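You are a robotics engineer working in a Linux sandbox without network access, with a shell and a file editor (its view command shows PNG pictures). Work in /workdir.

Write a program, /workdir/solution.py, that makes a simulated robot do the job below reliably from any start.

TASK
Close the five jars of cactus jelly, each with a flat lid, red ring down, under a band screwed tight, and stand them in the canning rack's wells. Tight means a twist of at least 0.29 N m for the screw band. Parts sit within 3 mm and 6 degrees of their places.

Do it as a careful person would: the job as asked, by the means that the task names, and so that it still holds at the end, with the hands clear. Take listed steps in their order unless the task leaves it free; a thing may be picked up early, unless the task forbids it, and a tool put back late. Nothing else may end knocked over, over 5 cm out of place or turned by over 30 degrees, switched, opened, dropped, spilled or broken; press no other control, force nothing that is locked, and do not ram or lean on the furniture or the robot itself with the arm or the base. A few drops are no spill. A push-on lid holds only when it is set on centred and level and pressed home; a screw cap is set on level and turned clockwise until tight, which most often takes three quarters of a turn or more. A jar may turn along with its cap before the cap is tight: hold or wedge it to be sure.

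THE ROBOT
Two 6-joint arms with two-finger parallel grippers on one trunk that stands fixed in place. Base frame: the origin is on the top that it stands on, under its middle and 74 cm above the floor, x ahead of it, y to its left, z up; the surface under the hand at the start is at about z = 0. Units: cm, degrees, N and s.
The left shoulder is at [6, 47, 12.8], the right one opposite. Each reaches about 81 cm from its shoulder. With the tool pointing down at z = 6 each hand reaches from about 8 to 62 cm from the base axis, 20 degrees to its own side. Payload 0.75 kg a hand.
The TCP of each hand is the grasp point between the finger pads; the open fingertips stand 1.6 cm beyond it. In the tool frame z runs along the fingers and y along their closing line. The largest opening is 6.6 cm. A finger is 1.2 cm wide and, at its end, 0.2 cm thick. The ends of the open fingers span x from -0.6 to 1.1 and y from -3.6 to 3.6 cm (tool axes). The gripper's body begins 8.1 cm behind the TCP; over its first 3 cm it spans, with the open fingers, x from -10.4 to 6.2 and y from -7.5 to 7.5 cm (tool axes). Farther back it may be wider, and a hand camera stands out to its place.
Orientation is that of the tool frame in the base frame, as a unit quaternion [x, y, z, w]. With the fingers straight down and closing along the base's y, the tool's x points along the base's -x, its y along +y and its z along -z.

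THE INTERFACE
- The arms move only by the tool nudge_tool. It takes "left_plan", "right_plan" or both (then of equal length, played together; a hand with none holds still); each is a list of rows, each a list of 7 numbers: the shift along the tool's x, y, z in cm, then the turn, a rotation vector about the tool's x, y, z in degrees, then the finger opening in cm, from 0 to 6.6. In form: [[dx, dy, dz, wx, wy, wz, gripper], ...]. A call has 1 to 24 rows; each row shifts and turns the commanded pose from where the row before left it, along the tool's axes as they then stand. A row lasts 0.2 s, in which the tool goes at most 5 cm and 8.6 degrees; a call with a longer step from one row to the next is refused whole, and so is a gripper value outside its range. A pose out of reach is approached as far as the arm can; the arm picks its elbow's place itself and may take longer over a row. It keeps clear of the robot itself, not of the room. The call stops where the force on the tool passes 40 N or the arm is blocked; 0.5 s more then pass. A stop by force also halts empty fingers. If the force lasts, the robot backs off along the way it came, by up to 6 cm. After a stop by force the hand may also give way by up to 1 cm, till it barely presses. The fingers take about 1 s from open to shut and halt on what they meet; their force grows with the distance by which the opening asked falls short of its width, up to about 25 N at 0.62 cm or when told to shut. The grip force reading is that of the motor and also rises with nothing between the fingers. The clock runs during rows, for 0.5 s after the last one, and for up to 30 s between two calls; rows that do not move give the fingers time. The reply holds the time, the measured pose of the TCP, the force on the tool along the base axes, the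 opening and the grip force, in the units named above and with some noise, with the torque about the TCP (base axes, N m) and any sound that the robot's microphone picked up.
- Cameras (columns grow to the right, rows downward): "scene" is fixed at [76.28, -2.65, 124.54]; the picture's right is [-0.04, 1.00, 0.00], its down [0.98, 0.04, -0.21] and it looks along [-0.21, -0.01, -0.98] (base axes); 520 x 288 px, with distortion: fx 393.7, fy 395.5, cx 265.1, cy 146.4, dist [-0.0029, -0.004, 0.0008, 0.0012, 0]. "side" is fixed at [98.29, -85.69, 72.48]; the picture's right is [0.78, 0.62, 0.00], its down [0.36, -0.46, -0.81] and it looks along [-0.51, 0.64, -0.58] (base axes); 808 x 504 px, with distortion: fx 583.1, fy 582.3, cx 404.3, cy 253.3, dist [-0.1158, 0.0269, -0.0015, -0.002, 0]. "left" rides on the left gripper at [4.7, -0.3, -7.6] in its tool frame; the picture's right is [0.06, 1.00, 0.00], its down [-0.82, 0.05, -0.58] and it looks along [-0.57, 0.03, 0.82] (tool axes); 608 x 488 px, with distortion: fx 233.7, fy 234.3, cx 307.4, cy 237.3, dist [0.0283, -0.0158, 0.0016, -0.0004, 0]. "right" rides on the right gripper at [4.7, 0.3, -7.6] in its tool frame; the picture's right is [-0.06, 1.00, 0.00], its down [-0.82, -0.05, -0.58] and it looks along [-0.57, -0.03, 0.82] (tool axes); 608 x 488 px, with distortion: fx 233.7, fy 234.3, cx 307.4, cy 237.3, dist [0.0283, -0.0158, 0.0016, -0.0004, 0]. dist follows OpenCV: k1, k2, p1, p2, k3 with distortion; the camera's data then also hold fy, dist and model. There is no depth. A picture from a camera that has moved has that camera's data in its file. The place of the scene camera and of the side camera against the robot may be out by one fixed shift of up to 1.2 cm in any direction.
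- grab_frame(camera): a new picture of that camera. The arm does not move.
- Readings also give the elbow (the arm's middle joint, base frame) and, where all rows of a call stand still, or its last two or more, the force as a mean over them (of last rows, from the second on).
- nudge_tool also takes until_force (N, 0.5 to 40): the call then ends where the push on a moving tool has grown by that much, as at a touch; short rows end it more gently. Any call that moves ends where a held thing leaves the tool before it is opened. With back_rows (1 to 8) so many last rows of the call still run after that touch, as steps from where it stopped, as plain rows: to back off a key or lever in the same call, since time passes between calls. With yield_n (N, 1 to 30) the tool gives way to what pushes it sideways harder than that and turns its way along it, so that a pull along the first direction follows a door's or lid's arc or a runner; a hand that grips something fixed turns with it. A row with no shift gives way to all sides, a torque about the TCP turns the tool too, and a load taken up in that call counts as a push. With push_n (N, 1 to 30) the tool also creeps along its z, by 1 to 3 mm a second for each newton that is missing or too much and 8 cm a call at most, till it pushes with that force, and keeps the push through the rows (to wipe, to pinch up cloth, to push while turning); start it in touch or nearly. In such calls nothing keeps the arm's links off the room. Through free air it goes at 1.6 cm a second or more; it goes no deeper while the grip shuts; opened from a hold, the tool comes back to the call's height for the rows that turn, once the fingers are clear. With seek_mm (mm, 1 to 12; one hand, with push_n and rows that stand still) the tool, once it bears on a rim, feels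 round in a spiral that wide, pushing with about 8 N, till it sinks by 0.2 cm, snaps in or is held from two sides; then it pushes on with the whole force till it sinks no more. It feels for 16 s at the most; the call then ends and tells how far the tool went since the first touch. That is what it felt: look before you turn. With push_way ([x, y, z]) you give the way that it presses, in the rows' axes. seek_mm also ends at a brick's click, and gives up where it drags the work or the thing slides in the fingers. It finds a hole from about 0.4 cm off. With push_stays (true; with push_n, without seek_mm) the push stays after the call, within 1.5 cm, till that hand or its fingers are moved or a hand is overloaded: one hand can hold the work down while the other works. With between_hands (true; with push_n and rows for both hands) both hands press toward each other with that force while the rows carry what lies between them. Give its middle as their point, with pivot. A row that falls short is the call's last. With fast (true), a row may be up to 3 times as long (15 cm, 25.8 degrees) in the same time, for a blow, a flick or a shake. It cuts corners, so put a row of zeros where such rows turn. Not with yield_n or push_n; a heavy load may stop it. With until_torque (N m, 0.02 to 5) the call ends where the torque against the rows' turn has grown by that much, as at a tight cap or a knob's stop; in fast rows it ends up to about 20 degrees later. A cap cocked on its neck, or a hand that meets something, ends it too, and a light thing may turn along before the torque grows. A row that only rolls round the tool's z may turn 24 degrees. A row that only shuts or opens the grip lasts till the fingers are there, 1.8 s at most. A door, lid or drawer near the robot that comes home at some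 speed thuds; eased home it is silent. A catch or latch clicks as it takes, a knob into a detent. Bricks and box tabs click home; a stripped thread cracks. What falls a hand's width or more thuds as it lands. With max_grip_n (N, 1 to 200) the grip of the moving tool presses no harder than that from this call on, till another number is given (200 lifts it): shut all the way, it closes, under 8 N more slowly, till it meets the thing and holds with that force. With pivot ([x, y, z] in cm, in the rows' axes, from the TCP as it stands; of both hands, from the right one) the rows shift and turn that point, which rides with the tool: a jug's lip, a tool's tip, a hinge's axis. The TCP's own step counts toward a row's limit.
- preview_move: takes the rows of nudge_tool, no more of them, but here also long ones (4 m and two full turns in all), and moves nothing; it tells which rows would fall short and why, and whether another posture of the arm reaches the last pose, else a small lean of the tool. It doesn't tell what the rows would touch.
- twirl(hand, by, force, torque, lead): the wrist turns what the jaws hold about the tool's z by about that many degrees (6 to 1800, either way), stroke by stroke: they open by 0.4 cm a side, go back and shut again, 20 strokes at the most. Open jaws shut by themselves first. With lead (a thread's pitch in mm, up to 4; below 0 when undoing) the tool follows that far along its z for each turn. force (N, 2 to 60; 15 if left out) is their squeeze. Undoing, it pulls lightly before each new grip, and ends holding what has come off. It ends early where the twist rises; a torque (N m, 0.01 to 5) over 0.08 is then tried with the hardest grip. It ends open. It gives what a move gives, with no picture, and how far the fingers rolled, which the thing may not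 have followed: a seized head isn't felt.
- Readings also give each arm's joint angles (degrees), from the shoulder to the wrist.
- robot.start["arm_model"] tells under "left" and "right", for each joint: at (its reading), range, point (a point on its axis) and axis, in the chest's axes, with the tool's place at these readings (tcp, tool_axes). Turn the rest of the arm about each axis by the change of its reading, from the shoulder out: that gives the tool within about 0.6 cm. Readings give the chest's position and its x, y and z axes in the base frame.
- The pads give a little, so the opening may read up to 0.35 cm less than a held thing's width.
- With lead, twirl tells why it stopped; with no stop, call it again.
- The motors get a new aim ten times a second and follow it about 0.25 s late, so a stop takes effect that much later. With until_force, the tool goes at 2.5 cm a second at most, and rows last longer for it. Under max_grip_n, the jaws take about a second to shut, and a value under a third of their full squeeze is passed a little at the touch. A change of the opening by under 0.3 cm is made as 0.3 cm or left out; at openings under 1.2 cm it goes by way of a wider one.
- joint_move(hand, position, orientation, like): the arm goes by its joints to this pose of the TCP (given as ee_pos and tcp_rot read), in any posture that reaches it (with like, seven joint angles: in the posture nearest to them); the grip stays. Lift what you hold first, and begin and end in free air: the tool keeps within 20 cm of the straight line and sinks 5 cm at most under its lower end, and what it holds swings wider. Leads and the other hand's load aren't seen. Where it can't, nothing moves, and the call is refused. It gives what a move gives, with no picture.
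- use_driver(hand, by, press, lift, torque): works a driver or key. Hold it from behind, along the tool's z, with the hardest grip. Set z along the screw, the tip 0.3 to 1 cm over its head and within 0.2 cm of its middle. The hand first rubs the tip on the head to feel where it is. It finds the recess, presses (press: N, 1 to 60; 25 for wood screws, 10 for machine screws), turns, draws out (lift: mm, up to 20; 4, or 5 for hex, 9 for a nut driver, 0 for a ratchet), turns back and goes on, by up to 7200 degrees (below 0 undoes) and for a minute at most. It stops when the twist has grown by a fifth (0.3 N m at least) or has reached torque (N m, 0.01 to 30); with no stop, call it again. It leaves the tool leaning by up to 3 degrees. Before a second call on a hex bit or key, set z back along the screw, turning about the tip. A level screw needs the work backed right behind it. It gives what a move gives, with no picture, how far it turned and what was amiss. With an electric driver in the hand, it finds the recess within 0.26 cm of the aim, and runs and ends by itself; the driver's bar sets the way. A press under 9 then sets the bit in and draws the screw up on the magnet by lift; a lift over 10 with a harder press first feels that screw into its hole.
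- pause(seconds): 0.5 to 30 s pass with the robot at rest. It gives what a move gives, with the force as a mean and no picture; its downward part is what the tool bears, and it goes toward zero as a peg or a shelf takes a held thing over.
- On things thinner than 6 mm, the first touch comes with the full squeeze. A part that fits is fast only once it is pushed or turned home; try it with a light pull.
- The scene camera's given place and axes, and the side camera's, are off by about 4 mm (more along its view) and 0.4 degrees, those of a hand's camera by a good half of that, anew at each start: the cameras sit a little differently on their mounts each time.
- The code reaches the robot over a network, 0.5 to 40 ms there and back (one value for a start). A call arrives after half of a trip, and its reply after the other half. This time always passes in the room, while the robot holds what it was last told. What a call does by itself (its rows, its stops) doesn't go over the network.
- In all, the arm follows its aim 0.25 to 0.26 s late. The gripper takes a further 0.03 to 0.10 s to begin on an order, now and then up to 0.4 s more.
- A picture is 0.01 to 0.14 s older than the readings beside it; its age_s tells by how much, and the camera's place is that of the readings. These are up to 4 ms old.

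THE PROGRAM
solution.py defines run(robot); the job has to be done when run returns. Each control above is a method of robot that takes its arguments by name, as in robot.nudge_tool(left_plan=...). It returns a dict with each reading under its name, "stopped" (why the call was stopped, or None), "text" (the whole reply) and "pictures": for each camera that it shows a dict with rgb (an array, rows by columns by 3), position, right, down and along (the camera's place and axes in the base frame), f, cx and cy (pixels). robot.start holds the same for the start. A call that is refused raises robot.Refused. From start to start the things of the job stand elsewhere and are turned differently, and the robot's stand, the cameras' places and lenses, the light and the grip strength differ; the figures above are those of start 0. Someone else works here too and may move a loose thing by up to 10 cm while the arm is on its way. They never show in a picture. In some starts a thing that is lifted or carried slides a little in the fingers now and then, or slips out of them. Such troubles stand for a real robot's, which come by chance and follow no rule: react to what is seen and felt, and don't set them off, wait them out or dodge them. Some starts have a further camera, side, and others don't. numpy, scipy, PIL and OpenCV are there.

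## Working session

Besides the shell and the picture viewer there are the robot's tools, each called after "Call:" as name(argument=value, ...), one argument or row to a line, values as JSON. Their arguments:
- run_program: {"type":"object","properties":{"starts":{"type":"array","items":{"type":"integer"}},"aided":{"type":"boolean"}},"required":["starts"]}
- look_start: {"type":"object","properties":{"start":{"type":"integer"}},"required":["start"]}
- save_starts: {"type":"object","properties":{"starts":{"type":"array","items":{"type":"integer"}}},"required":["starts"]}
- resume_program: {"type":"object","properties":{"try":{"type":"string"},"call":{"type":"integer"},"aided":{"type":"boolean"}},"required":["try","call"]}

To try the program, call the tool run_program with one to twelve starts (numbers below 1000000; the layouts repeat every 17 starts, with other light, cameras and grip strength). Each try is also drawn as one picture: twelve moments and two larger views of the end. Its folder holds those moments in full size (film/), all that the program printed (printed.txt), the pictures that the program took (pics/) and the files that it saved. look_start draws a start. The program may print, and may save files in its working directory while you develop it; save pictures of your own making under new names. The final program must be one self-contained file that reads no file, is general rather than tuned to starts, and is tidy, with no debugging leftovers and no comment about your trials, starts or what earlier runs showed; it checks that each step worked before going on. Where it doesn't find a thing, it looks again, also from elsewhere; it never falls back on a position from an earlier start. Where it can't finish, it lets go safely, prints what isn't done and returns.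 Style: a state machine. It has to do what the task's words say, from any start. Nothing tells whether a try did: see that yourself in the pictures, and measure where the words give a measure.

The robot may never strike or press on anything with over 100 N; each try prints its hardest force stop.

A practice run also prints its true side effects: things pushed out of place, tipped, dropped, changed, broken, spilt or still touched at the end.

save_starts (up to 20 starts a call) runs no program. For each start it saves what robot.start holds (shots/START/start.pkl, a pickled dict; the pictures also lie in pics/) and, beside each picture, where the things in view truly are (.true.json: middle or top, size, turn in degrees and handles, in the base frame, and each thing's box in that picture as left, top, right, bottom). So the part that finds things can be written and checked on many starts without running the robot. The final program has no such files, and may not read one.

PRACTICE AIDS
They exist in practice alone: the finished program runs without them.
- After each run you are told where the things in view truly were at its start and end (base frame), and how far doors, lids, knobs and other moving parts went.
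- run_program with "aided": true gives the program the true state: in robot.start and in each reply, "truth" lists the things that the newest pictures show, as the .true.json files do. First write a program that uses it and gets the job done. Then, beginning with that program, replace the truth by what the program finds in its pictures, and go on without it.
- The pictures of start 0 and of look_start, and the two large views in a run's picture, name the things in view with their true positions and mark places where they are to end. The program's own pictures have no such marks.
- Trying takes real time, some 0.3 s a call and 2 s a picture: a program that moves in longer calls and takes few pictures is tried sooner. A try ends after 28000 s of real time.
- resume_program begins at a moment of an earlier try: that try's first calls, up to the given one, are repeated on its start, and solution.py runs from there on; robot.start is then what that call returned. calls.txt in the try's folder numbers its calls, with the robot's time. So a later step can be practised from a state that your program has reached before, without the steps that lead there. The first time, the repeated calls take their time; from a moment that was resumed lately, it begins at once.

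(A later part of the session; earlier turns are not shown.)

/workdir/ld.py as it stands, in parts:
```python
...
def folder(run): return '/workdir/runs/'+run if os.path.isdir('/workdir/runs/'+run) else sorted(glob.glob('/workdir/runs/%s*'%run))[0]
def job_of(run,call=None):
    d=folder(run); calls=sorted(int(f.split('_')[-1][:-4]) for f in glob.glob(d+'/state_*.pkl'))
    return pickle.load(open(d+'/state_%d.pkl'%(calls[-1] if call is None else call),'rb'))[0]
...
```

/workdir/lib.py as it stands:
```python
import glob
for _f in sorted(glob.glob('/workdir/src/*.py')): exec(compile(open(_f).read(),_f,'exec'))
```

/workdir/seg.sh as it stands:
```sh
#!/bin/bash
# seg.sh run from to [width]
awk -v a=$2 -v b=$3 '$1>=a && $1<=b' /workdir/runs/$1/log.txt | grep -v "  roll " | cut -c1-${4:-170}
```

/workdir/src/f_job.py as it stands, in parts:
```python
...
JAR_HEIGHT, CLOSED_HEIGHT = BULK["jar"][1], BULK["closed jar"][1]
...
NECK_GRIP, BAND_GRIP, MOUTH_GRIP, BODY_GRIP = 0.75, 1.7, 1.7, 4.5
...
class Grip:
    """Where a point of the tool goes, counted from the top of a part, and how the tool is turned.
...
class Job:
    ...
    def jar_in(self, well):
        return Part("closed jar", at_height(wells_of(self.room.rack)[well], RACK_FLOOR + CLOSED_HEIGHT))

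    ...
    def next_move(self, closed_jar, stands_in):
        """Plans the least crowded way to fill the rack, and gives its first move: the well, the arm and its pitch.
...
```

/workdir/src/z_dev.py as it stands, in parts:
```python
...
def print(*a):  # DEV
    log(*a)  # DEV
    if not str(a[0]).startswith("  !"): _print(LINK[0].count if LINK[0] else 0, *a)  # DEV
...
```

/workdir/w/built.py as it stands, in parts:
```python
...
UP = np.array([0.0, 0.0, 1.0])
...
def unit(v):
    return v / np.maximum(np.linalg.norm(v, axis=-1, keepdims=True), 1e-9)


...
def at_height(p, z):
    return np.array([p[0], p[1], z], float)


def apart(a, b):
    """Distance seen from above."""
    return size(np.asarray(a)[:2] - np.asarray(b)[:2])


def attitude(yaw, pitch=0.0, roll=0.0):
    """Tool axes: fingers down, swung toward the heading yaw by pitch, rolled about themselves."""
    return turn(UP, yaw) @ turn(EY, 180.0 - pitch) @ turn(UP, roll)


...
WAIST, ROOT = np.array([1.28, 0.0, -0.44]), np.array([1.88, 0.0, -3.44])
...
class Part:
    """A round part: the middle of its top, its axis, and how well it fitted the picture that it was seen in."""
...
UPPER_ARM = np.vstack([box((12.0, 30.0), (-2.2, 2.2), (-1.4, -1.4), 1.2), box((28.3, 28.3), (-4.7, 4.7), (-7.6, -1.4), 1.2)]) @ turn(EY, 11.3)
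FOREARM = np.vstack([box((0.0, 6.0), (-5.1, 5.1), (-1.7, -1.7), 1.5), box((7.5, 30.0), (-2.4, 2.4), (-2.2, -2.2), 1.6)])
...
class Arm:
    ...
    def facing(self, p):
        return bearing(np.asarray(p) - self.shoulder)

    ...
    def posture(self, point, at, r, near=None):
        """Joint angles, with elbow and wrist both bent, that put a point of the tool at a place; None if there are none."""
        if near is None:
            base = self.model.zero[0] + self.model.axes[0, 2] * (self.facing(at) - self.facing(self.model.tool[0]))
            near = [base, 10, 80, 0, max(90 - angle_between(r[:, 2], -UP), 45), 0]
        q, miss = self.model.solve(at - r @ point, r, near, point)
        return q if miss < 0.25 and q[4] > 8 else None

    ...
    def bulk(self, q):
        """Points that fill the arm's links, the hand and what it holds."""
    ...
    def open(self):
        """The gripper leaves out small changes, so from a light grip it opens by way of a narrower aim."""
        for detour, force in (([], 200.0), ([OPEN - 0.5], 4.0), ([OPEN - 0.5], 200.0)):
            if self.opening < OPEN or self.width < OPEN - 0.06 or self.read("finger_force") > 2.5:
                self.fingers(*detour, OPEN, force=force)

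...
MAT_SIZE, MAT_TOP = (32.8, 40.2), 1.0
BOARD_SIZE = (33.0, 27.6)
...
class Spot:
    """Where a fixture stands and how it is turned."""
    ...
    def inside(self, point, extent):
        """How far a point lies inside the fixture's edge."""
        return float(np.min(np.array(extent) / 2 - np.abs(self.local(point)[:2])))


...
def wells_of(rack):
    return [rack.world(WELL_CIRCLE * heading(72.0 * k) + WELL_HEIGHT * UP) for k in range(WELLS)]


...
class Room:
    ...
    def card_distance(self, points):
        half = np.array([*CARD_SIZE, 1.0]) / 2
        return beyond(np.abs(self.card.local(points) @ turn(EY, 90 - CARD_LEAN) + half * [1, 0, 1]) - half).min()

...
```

View /workdir/w/a.png

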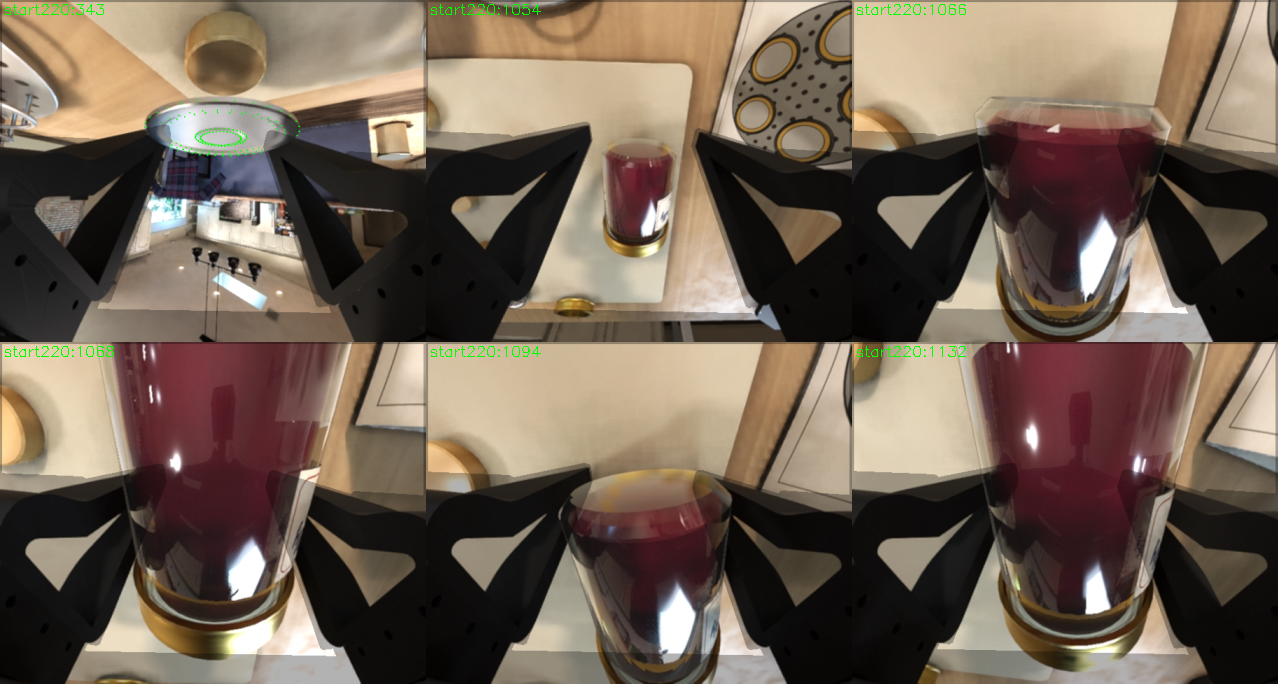

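```bash
cd /workdir && ./seg.sh 093_start212 335 470 150 | grep -v "== next\|== regr" | sed 's/  */ /g' | head -24; echo; grep "plan\|Trouble\|probe\|little\|route" runs/093_start218/log.txt | sed 's/  */ /g' | cut -c1-190 | head -32
```

```text
335 == find_work t 575 real 893
356 ! tight route left -1.69
360 ! tight route left -1.65
376 Trouble: the jar in work is not found
376 == find_work t 650 real 976
406 ! tight route right -1.8
410 ! tight route right -0.39
424 Trouble: the jar in work is not found
424 == find_work t 743 real 1073
430 ! tight route right -2.5
430 Trouble: there is no free way for the right arm
430 == find_work t 753 real 1087
436 ! tight route right -2.5
436 Trouble: there is no free way for the right arm
436 == find_work t 764 real 1104
442 ! tight route right -4.16
442 Trouble: there is no free way for the right arm
442 == finish t 775 real 1120
443 == report t 778 real 1124
443 Not done: 5 of the jars do not stand closed in the rack.

96 route 6.2 False 4 0.76
365 plan [('0.26', 3, 'l', 54), ('2.94', 1, 'r', 62), ('0.26', 3, 'l', 54), ('0.48', 0, 'r', 54), ('0.26', 3, 'l', 54), ('0.17', 4, 'r', 32), ('0.26', 3, 'l', 54), ('0.56', 2, 'l', 44)]
384 route 6.2 False 4 0.50
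391 probe [ 0.06 -0.08 0. ] foot [-0.04 -0.2 -1.56] F [ 1.6 -0.4 -1.7] 6.16
402 plan [('2.96', 1, 'r', 62), ('0.26', 3, 'l', 54), ('0.48', 0, 'r', 54), ('0.26', 3, 'l', 54), ('0.17', 4, 'r', 32), ('0.27', 3, 'l', 54), ('0.55', 2, 'l', 44)]
421 ! little room right -0.71
421 Trouble: the right hand has no room to take the next part
422 route 0.0 False 4 0.48
435 plan [('0.45', 0, 'r', 54), ('0.26', 3, 'l', 54), ('0.17', 4, 'r', 32), ('1.06', 1, 'l', 70), ('0.27', 3, 'l', 54), ('0.56', 2, 'l', 44)]
457 ! little room right 1.39
457 route 0.0 False 4 0.50
464 probe [0.05 0.09 0. ] foot [ 0.11 0.05 -1.48] F [ 0.5 0.7 -0.5] 6.17
476 plan [('0.00', 0, 'r', 62), ('1.07', 1, 'l', 70), ('0.26', 3, 'l', 54), ('0.17', 4, 'r', 32), ('0.26', 3, 'l', 54), ('0.56', 2, 'l', 44)]
495 route 6.2 True 10 0.36
681 Trouble: stopped in row 1 (left hand): the force on the tool passed its limit at 40 N (the readings are from after the stop)
733 plan [('1.07', 1, 'l', 70), ('0.26', 3, 'l', 54), ('0.17', 4, 'r', 32), ('0.26', 3, 'l', 54), ('0.56', 2, 'l', 44)]
750 ! little room left 0.33
750 route 9.0 False 4 0.45
757 probe [ 0.07 -0.07 0. ] foot [ 0.29 -0.2 -0.52] F [-16.1 15.3 0.5] 6.17
765 probe [ 0.43 -0.42 0. ] foot [ 0.7 -0.64 -0.18] F [-2.7 4.6 -0.7] 6.17
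766 Trouble: stopped in row 4 (left hand): the force on the tool passed its limit at 40 N (the readings are from after the stop)
767 route 9.0 False 4 0.30
768 Trouble: stopped in row 4 (left hand): the force on the tool passed its limit at 40 N (the readings are from after the stop)
769 route 9.0 False 4 0.30
770 Trouble: stopped in row 4 (left hand): the force on the tool passed its limit at 40 N (the readings are from after the stop)
771 route 9.0 False 4 0.30
772 Trouble: stopped in row 4 (left hand): the force on the tool passed its limit at 40 N (the readings are from after the stop)
773 route 9.0 False 4 0.00
774 Trouble: stopped in row 4 (left hand): the force on the tool passed its limit at 40 N (the readings are from after the stop)
775 route 9.0 False 4 0.21
776 Trouble: stopped in row 4 (left hand): the force on the tool passed its limit at 40 N (the readings are from after the stop)
777 route 9.0 False 4 0.30
```

```bash
cd /workdir && grep "! stop" runs/093_start218/log.txt | sed -n '2,5p;12p' | cut -c1-190; cat > t90.py <<'E'
from ld import *
job=job_of('093_start218',402)
jar=job.jar_in(1); print(wells_of(job.room.rack), job.room.card.origin, job.room.card.yaw)
for arm in job.arms:
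    print(arm.hand, apart(jar.centre,arm.shoulder)); arm.held=None
    for pitch in (50,54,58,62,66,70,75,80,85):
        row=[]
        for off in (-45,-30,-15,0,15,30,45):
            g=Grip(ROOT,-BAND_GRIP*UP,attitude(arm.facing(jar.centre)+off,pitch))
            q=arm.posture(g.point,jar.centre+g.offset,g.r)
            if q is None: row.append('      -        '); continue
            P=arm.bulk(q); row.append('%4.1f b%2d w%2d z%2d'%(job.room.card_distance(P),q[2],q[4],P[:-len(UPPER_ARM)-len(FOREARM),2].min()))
        print(pitch,' |'.join(row))
E
python t90.py; python - <<'E'
import cv2,glob
f=sorted(glob.glob('/workdir/runs/093_start218/film/*.png')); g=sorted(glob.glob('/workdir/runs/093_start210/film/*.png'))
cv2.imwrite('/workdir/w/a.png',cv2.hconcat([cv2.imread(f[-1]),cv2.imread(g[-1])]))
E
```

```text
766   ! stop 766 ['left_ee_pos: [61.75, -8.17, 12.85]', 'left_contact_force: [3.9, -2.6, 1.5]', 'left_gripper_width: 6.17', 'left_elbow: [27.01, 26.29, 21.09]', "left joints allow a turn abo
767   ! stop 767 ['left_ee_pos: [61.73, -8.05, 12.8]', 'left_contact_force: [-12.2, 11.8, -1.8]', 'left_gripper_width: 6.17', 'left_elbow: [26.9, 26.29, 21.31]', "left joints allow a turn ab
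768   ! stop 768 ['left_ee_pos: [61.62, -7.79, 12.27]', 'left_contact_force: [-2.2, 1.8, 0.1]', 'left_gripper_width: 6.17', 'left_elbow: [26.81, 26.51, 21.71]', "left joints allow a turn abo
769   ! stop 769 ['left_ee_pos: [61.55, -7.82, 12.23]', 'left_contact_force: [-6.7, 7.9, 1.0]', 'left_gripper_width: 6.17', 'left_elbow: [26.8, 26.52, 21.8]', "left joints allow a turn about
776   ! stop 776 ['left_ee_pos: [60.62, -6.55, 10.13]', 'left_contact_force: [-13.5, 13.1, -1.1]', 'left_gripper_width: 6.16', 'left_elbow: [26.59, 26.91, 23.1]', "left joints allow a turn a
[array([ 59.11, -13.97,   3.65]), array([59.09, -4.18,  3.65]), array([49.77, -1.17,  3.65]), array([44.03, -9.1 ,  3.65]), array([ 49.8 , -17.01,   3.65])] [ 31.3 -16.2   0. ] 1.625
left 73.73910011317143
50       -         |      -         |      -         |      -         |      -         |      -         |      -        
54       -         |      -         |      -         |      -         |      -         |      -         |      -        
58       -         |      -         |      -         |      -         |      -         |      -         |      -        
62       -         |      -         |      -         |      -         |      -         |      -         |      -        
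66       -         |      -         |      -         |      -         |      -         |      -         |      -        
70       -         |      -         |16.4 b31 w17 z 6 |15.5 b33 w12 z 6 |14.3 b31 w16 z 6 |      -         |      -        
75       -         |      -         |      -         |      -         |      -         |      -         |      -        
80       -         |      -         |      -         |      -         |      -         |      -         |      -        
85       -         |      -         |      -         |      -         |      -         |      -         |      -        
right 68.22588875452504
50 -0.5 b31 w51 z 6 |-0.4 b34 w49 z 6 |-0.4 b44 w36 z 6 |-0.4 b47 w30 z 6 |-0.5 b44 w36 z 6 |-0.4 b33 w49 z 6 |      -        
54 -0.5 b31 w53 z 6 |-0.4 b40 w44 z 6 |-0.4 b50 w29 z 6 |-0.4 b52 w23 z 6 |-0.4 b49 w29 z 6 |-0.5 b40 w44 z 6 |-0.5 b31 w52 z 6
58 -0.5 b31 w54 z 7 |-0.4 b45 w40 z 7 |-0.4 b54 w24 z 7 |-0.4 b57 w16 z 7 |-0.4 b54 w24 z 7 |-0.4 b45 w40 z 7 |-0.3 b31 w54 z 7
62 -0.5 b31 w56 z 7 |-0.5 b49 w37 z 7 |-0.4 b58 w19 z 7 |-0.5 b60 w 9 z 7 |-0.4 b58 w19 z 7 |-0.2 b49 w37 z 7 |-0.3 b31 w55 z 7
66 -0.4 b34 w55 z 6 |-0.4 b52 w36 z 6 |      -         |      -         |      -         |-0.2 b52 w36 z 6 |-0.4 b33 w55 z 6
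70 -0.4 b38 w54 z 6 |-0.5 b55 w35 z 6 |      -         |      -         |      -         |-0.3 b55 w35 z 6 |-0.5 b37 w54 z 6
75 -0.5 b41 w54 z 6 |-0.5 b58 w37 z 6 |      -         |      -         |      -         |-0.3 b57 w36 z 6 |-0.4 b40 w54 z 6
80 -0.5 b43 w55 z 5 |-0.4 b60 w39 z 5 |      -         |      -         |      -         |-0.4 b59 w39 z 5 |-0.4 b42 w55 z 5
85 -0.5 b45 w56 z 5 |      -         |      -         |      -         |      -         |-0.4 b61 w42 z 5 |-0.3 b44 w56 z 5
```

View /workdir/w/a.png

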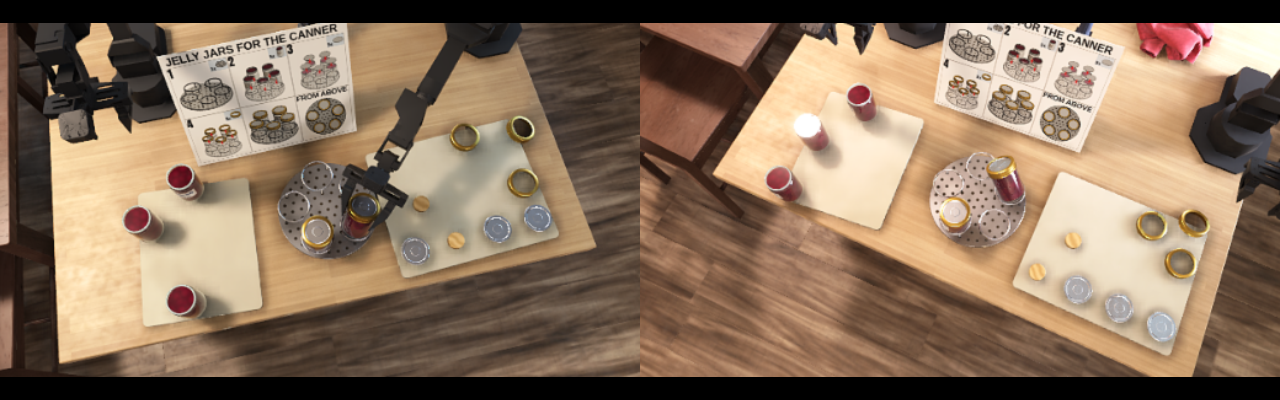

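```bash
cd /workdir && for r in runs/093_* runs/091_* runs/086_*; do s=${r##*start}; echo -n "L$((s%17)) ${r:5:3} "; grep -m1 " plan " $r/log.txt | grep -o "('[0-9.]*', [0-9], '.', [0-9]*)" | tr -d "()'," | sort -r | head -2 | tr '\n' ';'; echo; done | sort -V | awk 'NF>2' | paste - - ; grep "probe\|Trouble" runs/091_start184/log.txt | sed 's/  */ /g' | cut -c1-120; cat runs/093_*/log.txt runs/091_*/log.txt | grep " probe " | sed 's/.*foot \[//; s/\].*//' | awk '{printf "%.1f\n",$3}' | sort -n | uniq -c | tr '\n' ';' | tr -s ' '
```

```text
L0 086 0.37 0 r 32;0.36 3 l 32;	L0 091 0.34 3 l 32;0.31 1 l 44;
L1 086 0.48 1 l 32;0.37 4 r 32;	L1 093 0.55 2 l 44;0.35 1 r 44;
L2 086 0.57 2 l 44;0.49 0 r 54;	L2 091 0.55 2 l 44;0.45 0 r 54;
L3 086 0.45 0 l 62;0.39 1 l 32;	L3 091 0.40 0 r 62;0.39 1 l 32;
L3 093 0.40 0 r 62;0.39 1 l 32;	L4 086 0.44 1 l 32;0.44 0 l 62;
L4 093 0.54 2 l 44;0.30 0 r 44;	L5 086 0.48 1 l 32;0.33 0 r 44;
L5 091 0.56 1 l 44;0.31 0 r 44;	L6 091 0.54 2 l 32;0.44 1 l 62;
L6 093 0.55 2 l 32;0.44 1 l 62;	L7 086 0.51 2 l 44;0.22 1 l 44;
L7 091 0.55 1 l 44;0.29 2 l 54;	L7 093 0.55 1 l 44;0.27 2 l 54;
L8 086 0.94 0 r 62;0.55 1 l 62;	L8 093 0.61 0 r 62;0.58 1 l 54;
L9 086 0.34 3 l 32;0.32 1 l 32;	L9 093 0.34 3 l 32;0.27 0 r 32;
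L10 093 0.55 2 l 44;0.44 3 r 44;	L11 091 0.59 4 r 54;0.59 1 l 54;
L12 091 0.64 2 r 44;0.41 0 r 44;	L13 086 0.57 2 l 44;0.50 1 r 54;
L13 091 0.73 3 r 54;0.72 1 r 54;	L13 093 0.96 4 r 54;0.72 1 r 54;
L14 091 3.09 1 r 62;0.56 2 l 44;	L14 093 2.94 1 r 62;0.56 2 l 44;
L15 086 0.41 1 l 54;0.38 4 r 54;	L15 091 0.42 1 l 54;0.32 0 r 54;
L16 093 0.48 3 r 54;0.48 2 l 32;	
260 probe [ 0.06 -0.08 0. ] foot [ 0.01 -0.13 -1.47] F [ 1.2 -0.5 -0.9] 6.14
293 probe [0.05 0.09 0. ] foot [ 0.19 -0.13 -1.31] F [ 0.6 0.4 -1.2] 6.16
470 probe [ 0.06 -0.08 0. ] foot [ 0.11 -0.11 -1.4 ] F [ 0.5 -2.1 -0.2] 6.16
501 Trouble: the right hand has no room to take the next part
531 probe [0.07 0.07 0. ] foot [ 0.1 -0.01 -1.51] F [ 0.3 0.8 -1. ] 6.19
560 probe [0.09 0.04 0. ] foot [ 0.03 0.08 -1.43] F [ 0.6 0.5 -0.6] 6.16
741 probe [ 0.06 -0.08 0. ] foot [ 0. -0.15 -1.47] F [-0.3 0.5 -1.2] 6.14
767 Trouble: the right hand has no room to take the next part
807 probe [0.1 0.03 0. ] foot [ 0.1 0.08 -1.36] F [ 0. 0.7 -0.3] 6.21
837 Trouble: the right hand has no room to take the next part
878 probe [0.1 0.03 0. ] foot [ 0.07 0.16 -1.5 ] F [ 0.4 1.8 -0.5] 6.16
909 Trouble: the right hand has no room to take the next part
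958 probe [0.1 0.03 0. ] foot [ 0.13 -0.02 -1.38] F [-0.2 1.6 -0.5] 6.19
993 probe [ 0.08 -0.06 0. ] foot [-0.03 -0.19 -1.59] F [ 1.5 -1.8 -0.7] 6.19
1022 probe [ 0.04 -0.09 0. ] foot [-0.02 -0.25 -1.24] F [ 1.1 -2.2 -0.7] 6.16
1208 probe [ 0.05 -0.08 0. ] foot [ 0.01 0.01 -1.61] F [-0.2 0.5 -2.4] 6.21
1238 Trouble: the right hand has no room to take the next part
1272 Trouble: the right hand has no room to take the next part
1299 Trouble: the right hand has no room to take the next part
1335 Trouble: the right hand has no room to take the next part
1351 Trouble: the right camera gets no view of [59. -4. 4.]
1370 Trouble: the right hand has no room to take the next part
1399 Trouble: the right hand has no room to take the next part
1428 Trouble: the right hand has no room to take the next part
1463 Trouble: the right hand has no room to take the next part
1498 Trouble: the right hand has no room to take the next part
1542 probe [0.1 0.03 0. ] foot [ 0.47 0.06 -0.5 ] F [-0.5 -2.4 5.1] 6.21
1545 probe [0.58 0.17 0. ] foot [ 0.93 0.31 -0.17] F [-5.1 -3.6 8.1] 6.21
1553 probe [-0.34 -0.1 0. ] foot [-0.14 0.25 -0.14] F [ 0.3 -0.4 5.5] 6.19
1557 probe [-0.06 0.56 0. ] foot [ 0.57 0.13 -0.48] F [-2.9 -4.8 6.3] 6.19
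1563 probe [ 0.25 -0.5 -0. ] foot [ 0.37 -0.12 -0.71] F [1.2 1.9 2.3] 6.19
1628 Trouble: the lid does not sit in the fingers as it should
1636 Trouble: the lid does not sit in the fingers as it should
1643 Trouble: the lid does not sit in the fingers as it should
1684 Trouble: the fingers have missed the lid
1730 Trouble: a part is missing
1774 Trouble: a part is missing
1818 Trouble: a part is missing
1862 Trouble: a part is missing
1906 Trouble: a part is missing
1950 Trouble: a part is missing
1994 Trouble: a part is missing
2038 Trouble: a part is missing
 1 -2.8; 1 -2.6; 3 -1.9; 4 -1.8; 4 -1.7; 27 -1.6; 38 -1.5; 33 -1.4; 12 -1.3; 3 -1.2; 2 -1.1; 1 -1.0; 1 -0.8; 2 -0.7; 3 -0.5; 1 -0.4; 1 -0.3; 2 -0.2; 2 -0.1; 1 0.0; 1 0.1; 1 0.3; 1 0.6; 1 1.4;
```

```bash
cd /workdir && cp -r src old/src_093 && cat > t93.py <<'E'
from ld import *
import lib,sys
lib.log=lambda *a: print('   ',[(c,w,h,p) for c,w,h,p in a[1] if float(c)>0.3], '%.2f'%sum(float(x[0]) for x in a[1])) if a[0]=='plan' else None
for run,call in (('093_start218',365),('091_start184',None)):
    if call is None: call=int([l for l in open(folder(run)+'/log.txt') if ' plan ' in l][0].split()[0])
    job=job_of(run,call); rack=job.room.rack; jar=Part("closed jar", job.station + CLOSED_HEIGHT * UP)
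    print(run,rack.origin,job.room.mat.inside(rack.origin,MAT_SIZE),job.room.board.inside(rack.origin,BOARD_SIZE))
    for k,w in enumerate(wells_of(rack)):
        d=unit(at_height(w-rack.origin,0))
        if d[0]>0.5: continue
        for D in (2,3.2):
            job.room.rack=Spot(*(rack.origin+D*d)[:2],rack.yaw); o=job.room.rack.origin
            print(k,D,d,'%.1f %.1f'%(job.room.mat.inside(o,MAT_SIZE),job.room.board.inside(o,BOARD_SIZE)),end=''); job.next_move(jar,None)
E
time python t93.py; grep -n "class Spot" -A22 src/*.py | cut -d- -f3- | head -30
```

```text
093_start218 [52.25 -9.15  0.  ] -14.944258594756029 -16.91701848926938
2 2 [-0.31  0.95  0.  ] -13.0 -18.8    [('0.54', 0, 'r', 54), ('0.76', 1, 'l', 70), ('0.48', 3, 'l', 44)] 2.61
2 3.2 [-0.31  0.95  0.  ] -11.8 -19.9    [('0.44', 1, 'l', 62), ('0.59', 0, 'r', 54), ('0.55', 2, 'l', 32)] 2.35
3 2 [-1.  0.  0.] -14.8 -16.8    [('0.31', 0, 'r', 54), ('0.93', 1, 'l', 70), ('0.51', 3, 'l', 44)] 2.63
3 3.2 [-1.  0.  0.] -14.8 -16.7    [('0.63', 1, 'l', 70), ('0.41', 2, 'l', 32)] 2.16
4 2 [-0.31 -0.95  0.  ] -16.8 -15.0    [('0.33', 3, 'l', 54), ('0.33', 3, 'l', 54), ('2.80', 1, 'r', 62), ('0.33', 3, 'l', 54), ('0.33', 3, 'l', 54), ('0.55', 2, 'l', 44)] 5.13
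4 3.2 [-0.31 -0.95  0.  ] -17.9 -13.8    [('0.40', 3, 'l', 62), ('2.06', 1, 'r', 70), ('0.40', 3, 'l', 62), ('0.42', 0, 'r', 44), ('0.40', 3, 'l', 62), ('0.47', 3, 'l', 54), ('0.55', 2, 'l', 44)] 4.87
091_start184 [52.65 -9.25  0.  ] -14.697272248035844 -16.456151706550298
2 2 [-0.3   0.95  0.  ] -12.8 -18.3    [('0.81', 1, 'l', 70), ('0.53', 0, 'r', 54), ('0.47', 3, 'l', 44)] 2.67
2 3.2 [-0.3   0.95  0.  ] -11.6 -19.4    [('0.47', 1, 'l', 62), ('0.58', 0, 'r', 54), ('0.49', 3, 'l', 44)] 2.32
3 2 [-1.    0.01  0.  ] -14.6 -16.4    [('0.31', 0, 'r', 54), ('1.00', 1, 'l', 70), ('0.52', 3, 'l', 44)] 2.72
3 3.2 [-1.    0.01  0.  ] -14.5 -16.3    [('0.65', 1, 'l', 70), ('0.43', 2, 'l', 32)] 2.22
4 2 [-0.32 -0.95  0.  ] -16.6 -14.5    [('0.35', 3, 'l', 54), ('0.35', 3, 'l', 54), ('2.56', 1, 'r', 62), ('0.35', 3, 'l', 54), ('0.35', 3, 'l', 54), ('0.55', 2, 'l', 44)] 4.97
4 3.2 [-0.32 -0.95  0.  ] -17.7 -13.4    [('0.42', 3, 'l', 62), ('1.90', 1, 'r', 70), ('0.42', 3, 'l', 62), ('0.42', 0, 'r', 44), ('0.42', 3, 'l', 62), ('0.42', 3, 'l', 62), ('0.58', 2, 'l', 44)] 4.75
src/e_room.py:12:class Spot:
    """Where a fixture stands and how it is turned."""

    def __init__(self, x, y, yaw=0.0, quality=0.0):
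        self.origin, self.yaw, self.axes, self.quality = np.array([x, y, 0.0]), yaw, turn(UP, yaw), quality

    def world(self, points):
        return np.asarray(points, float) @ self.axes.T + self.origin

    def local(self, points):
        return (np.asarray(points, float) - self.origin) @ self.axes

    def inside(self, point, extent):
        """How far a point lies inside the fixture's edge."""
        return float(np.min(np.array(extent) / 2 - np.abs(self.local(point)[:2])))


def frame_outline(length, width):
    """Points round a rectangle and the outward way at each."""
    run = np.linspace(-0.46, 0.46, 16)[:, None]
    sides = [(sign * a * depth / 2 + run * b * breadth, sign * a + 0 * run)
             for a, b, depth, breadth in ((EX, EY, length, width), (EY, EX, width, length)) for sign in (1, -1)]
    return np.vstack([side[0] for side in sides]), np.vstack([side[1] for side in sides])
real	1m19.691s
user	1m19.649s
sys	0m0.068s
```

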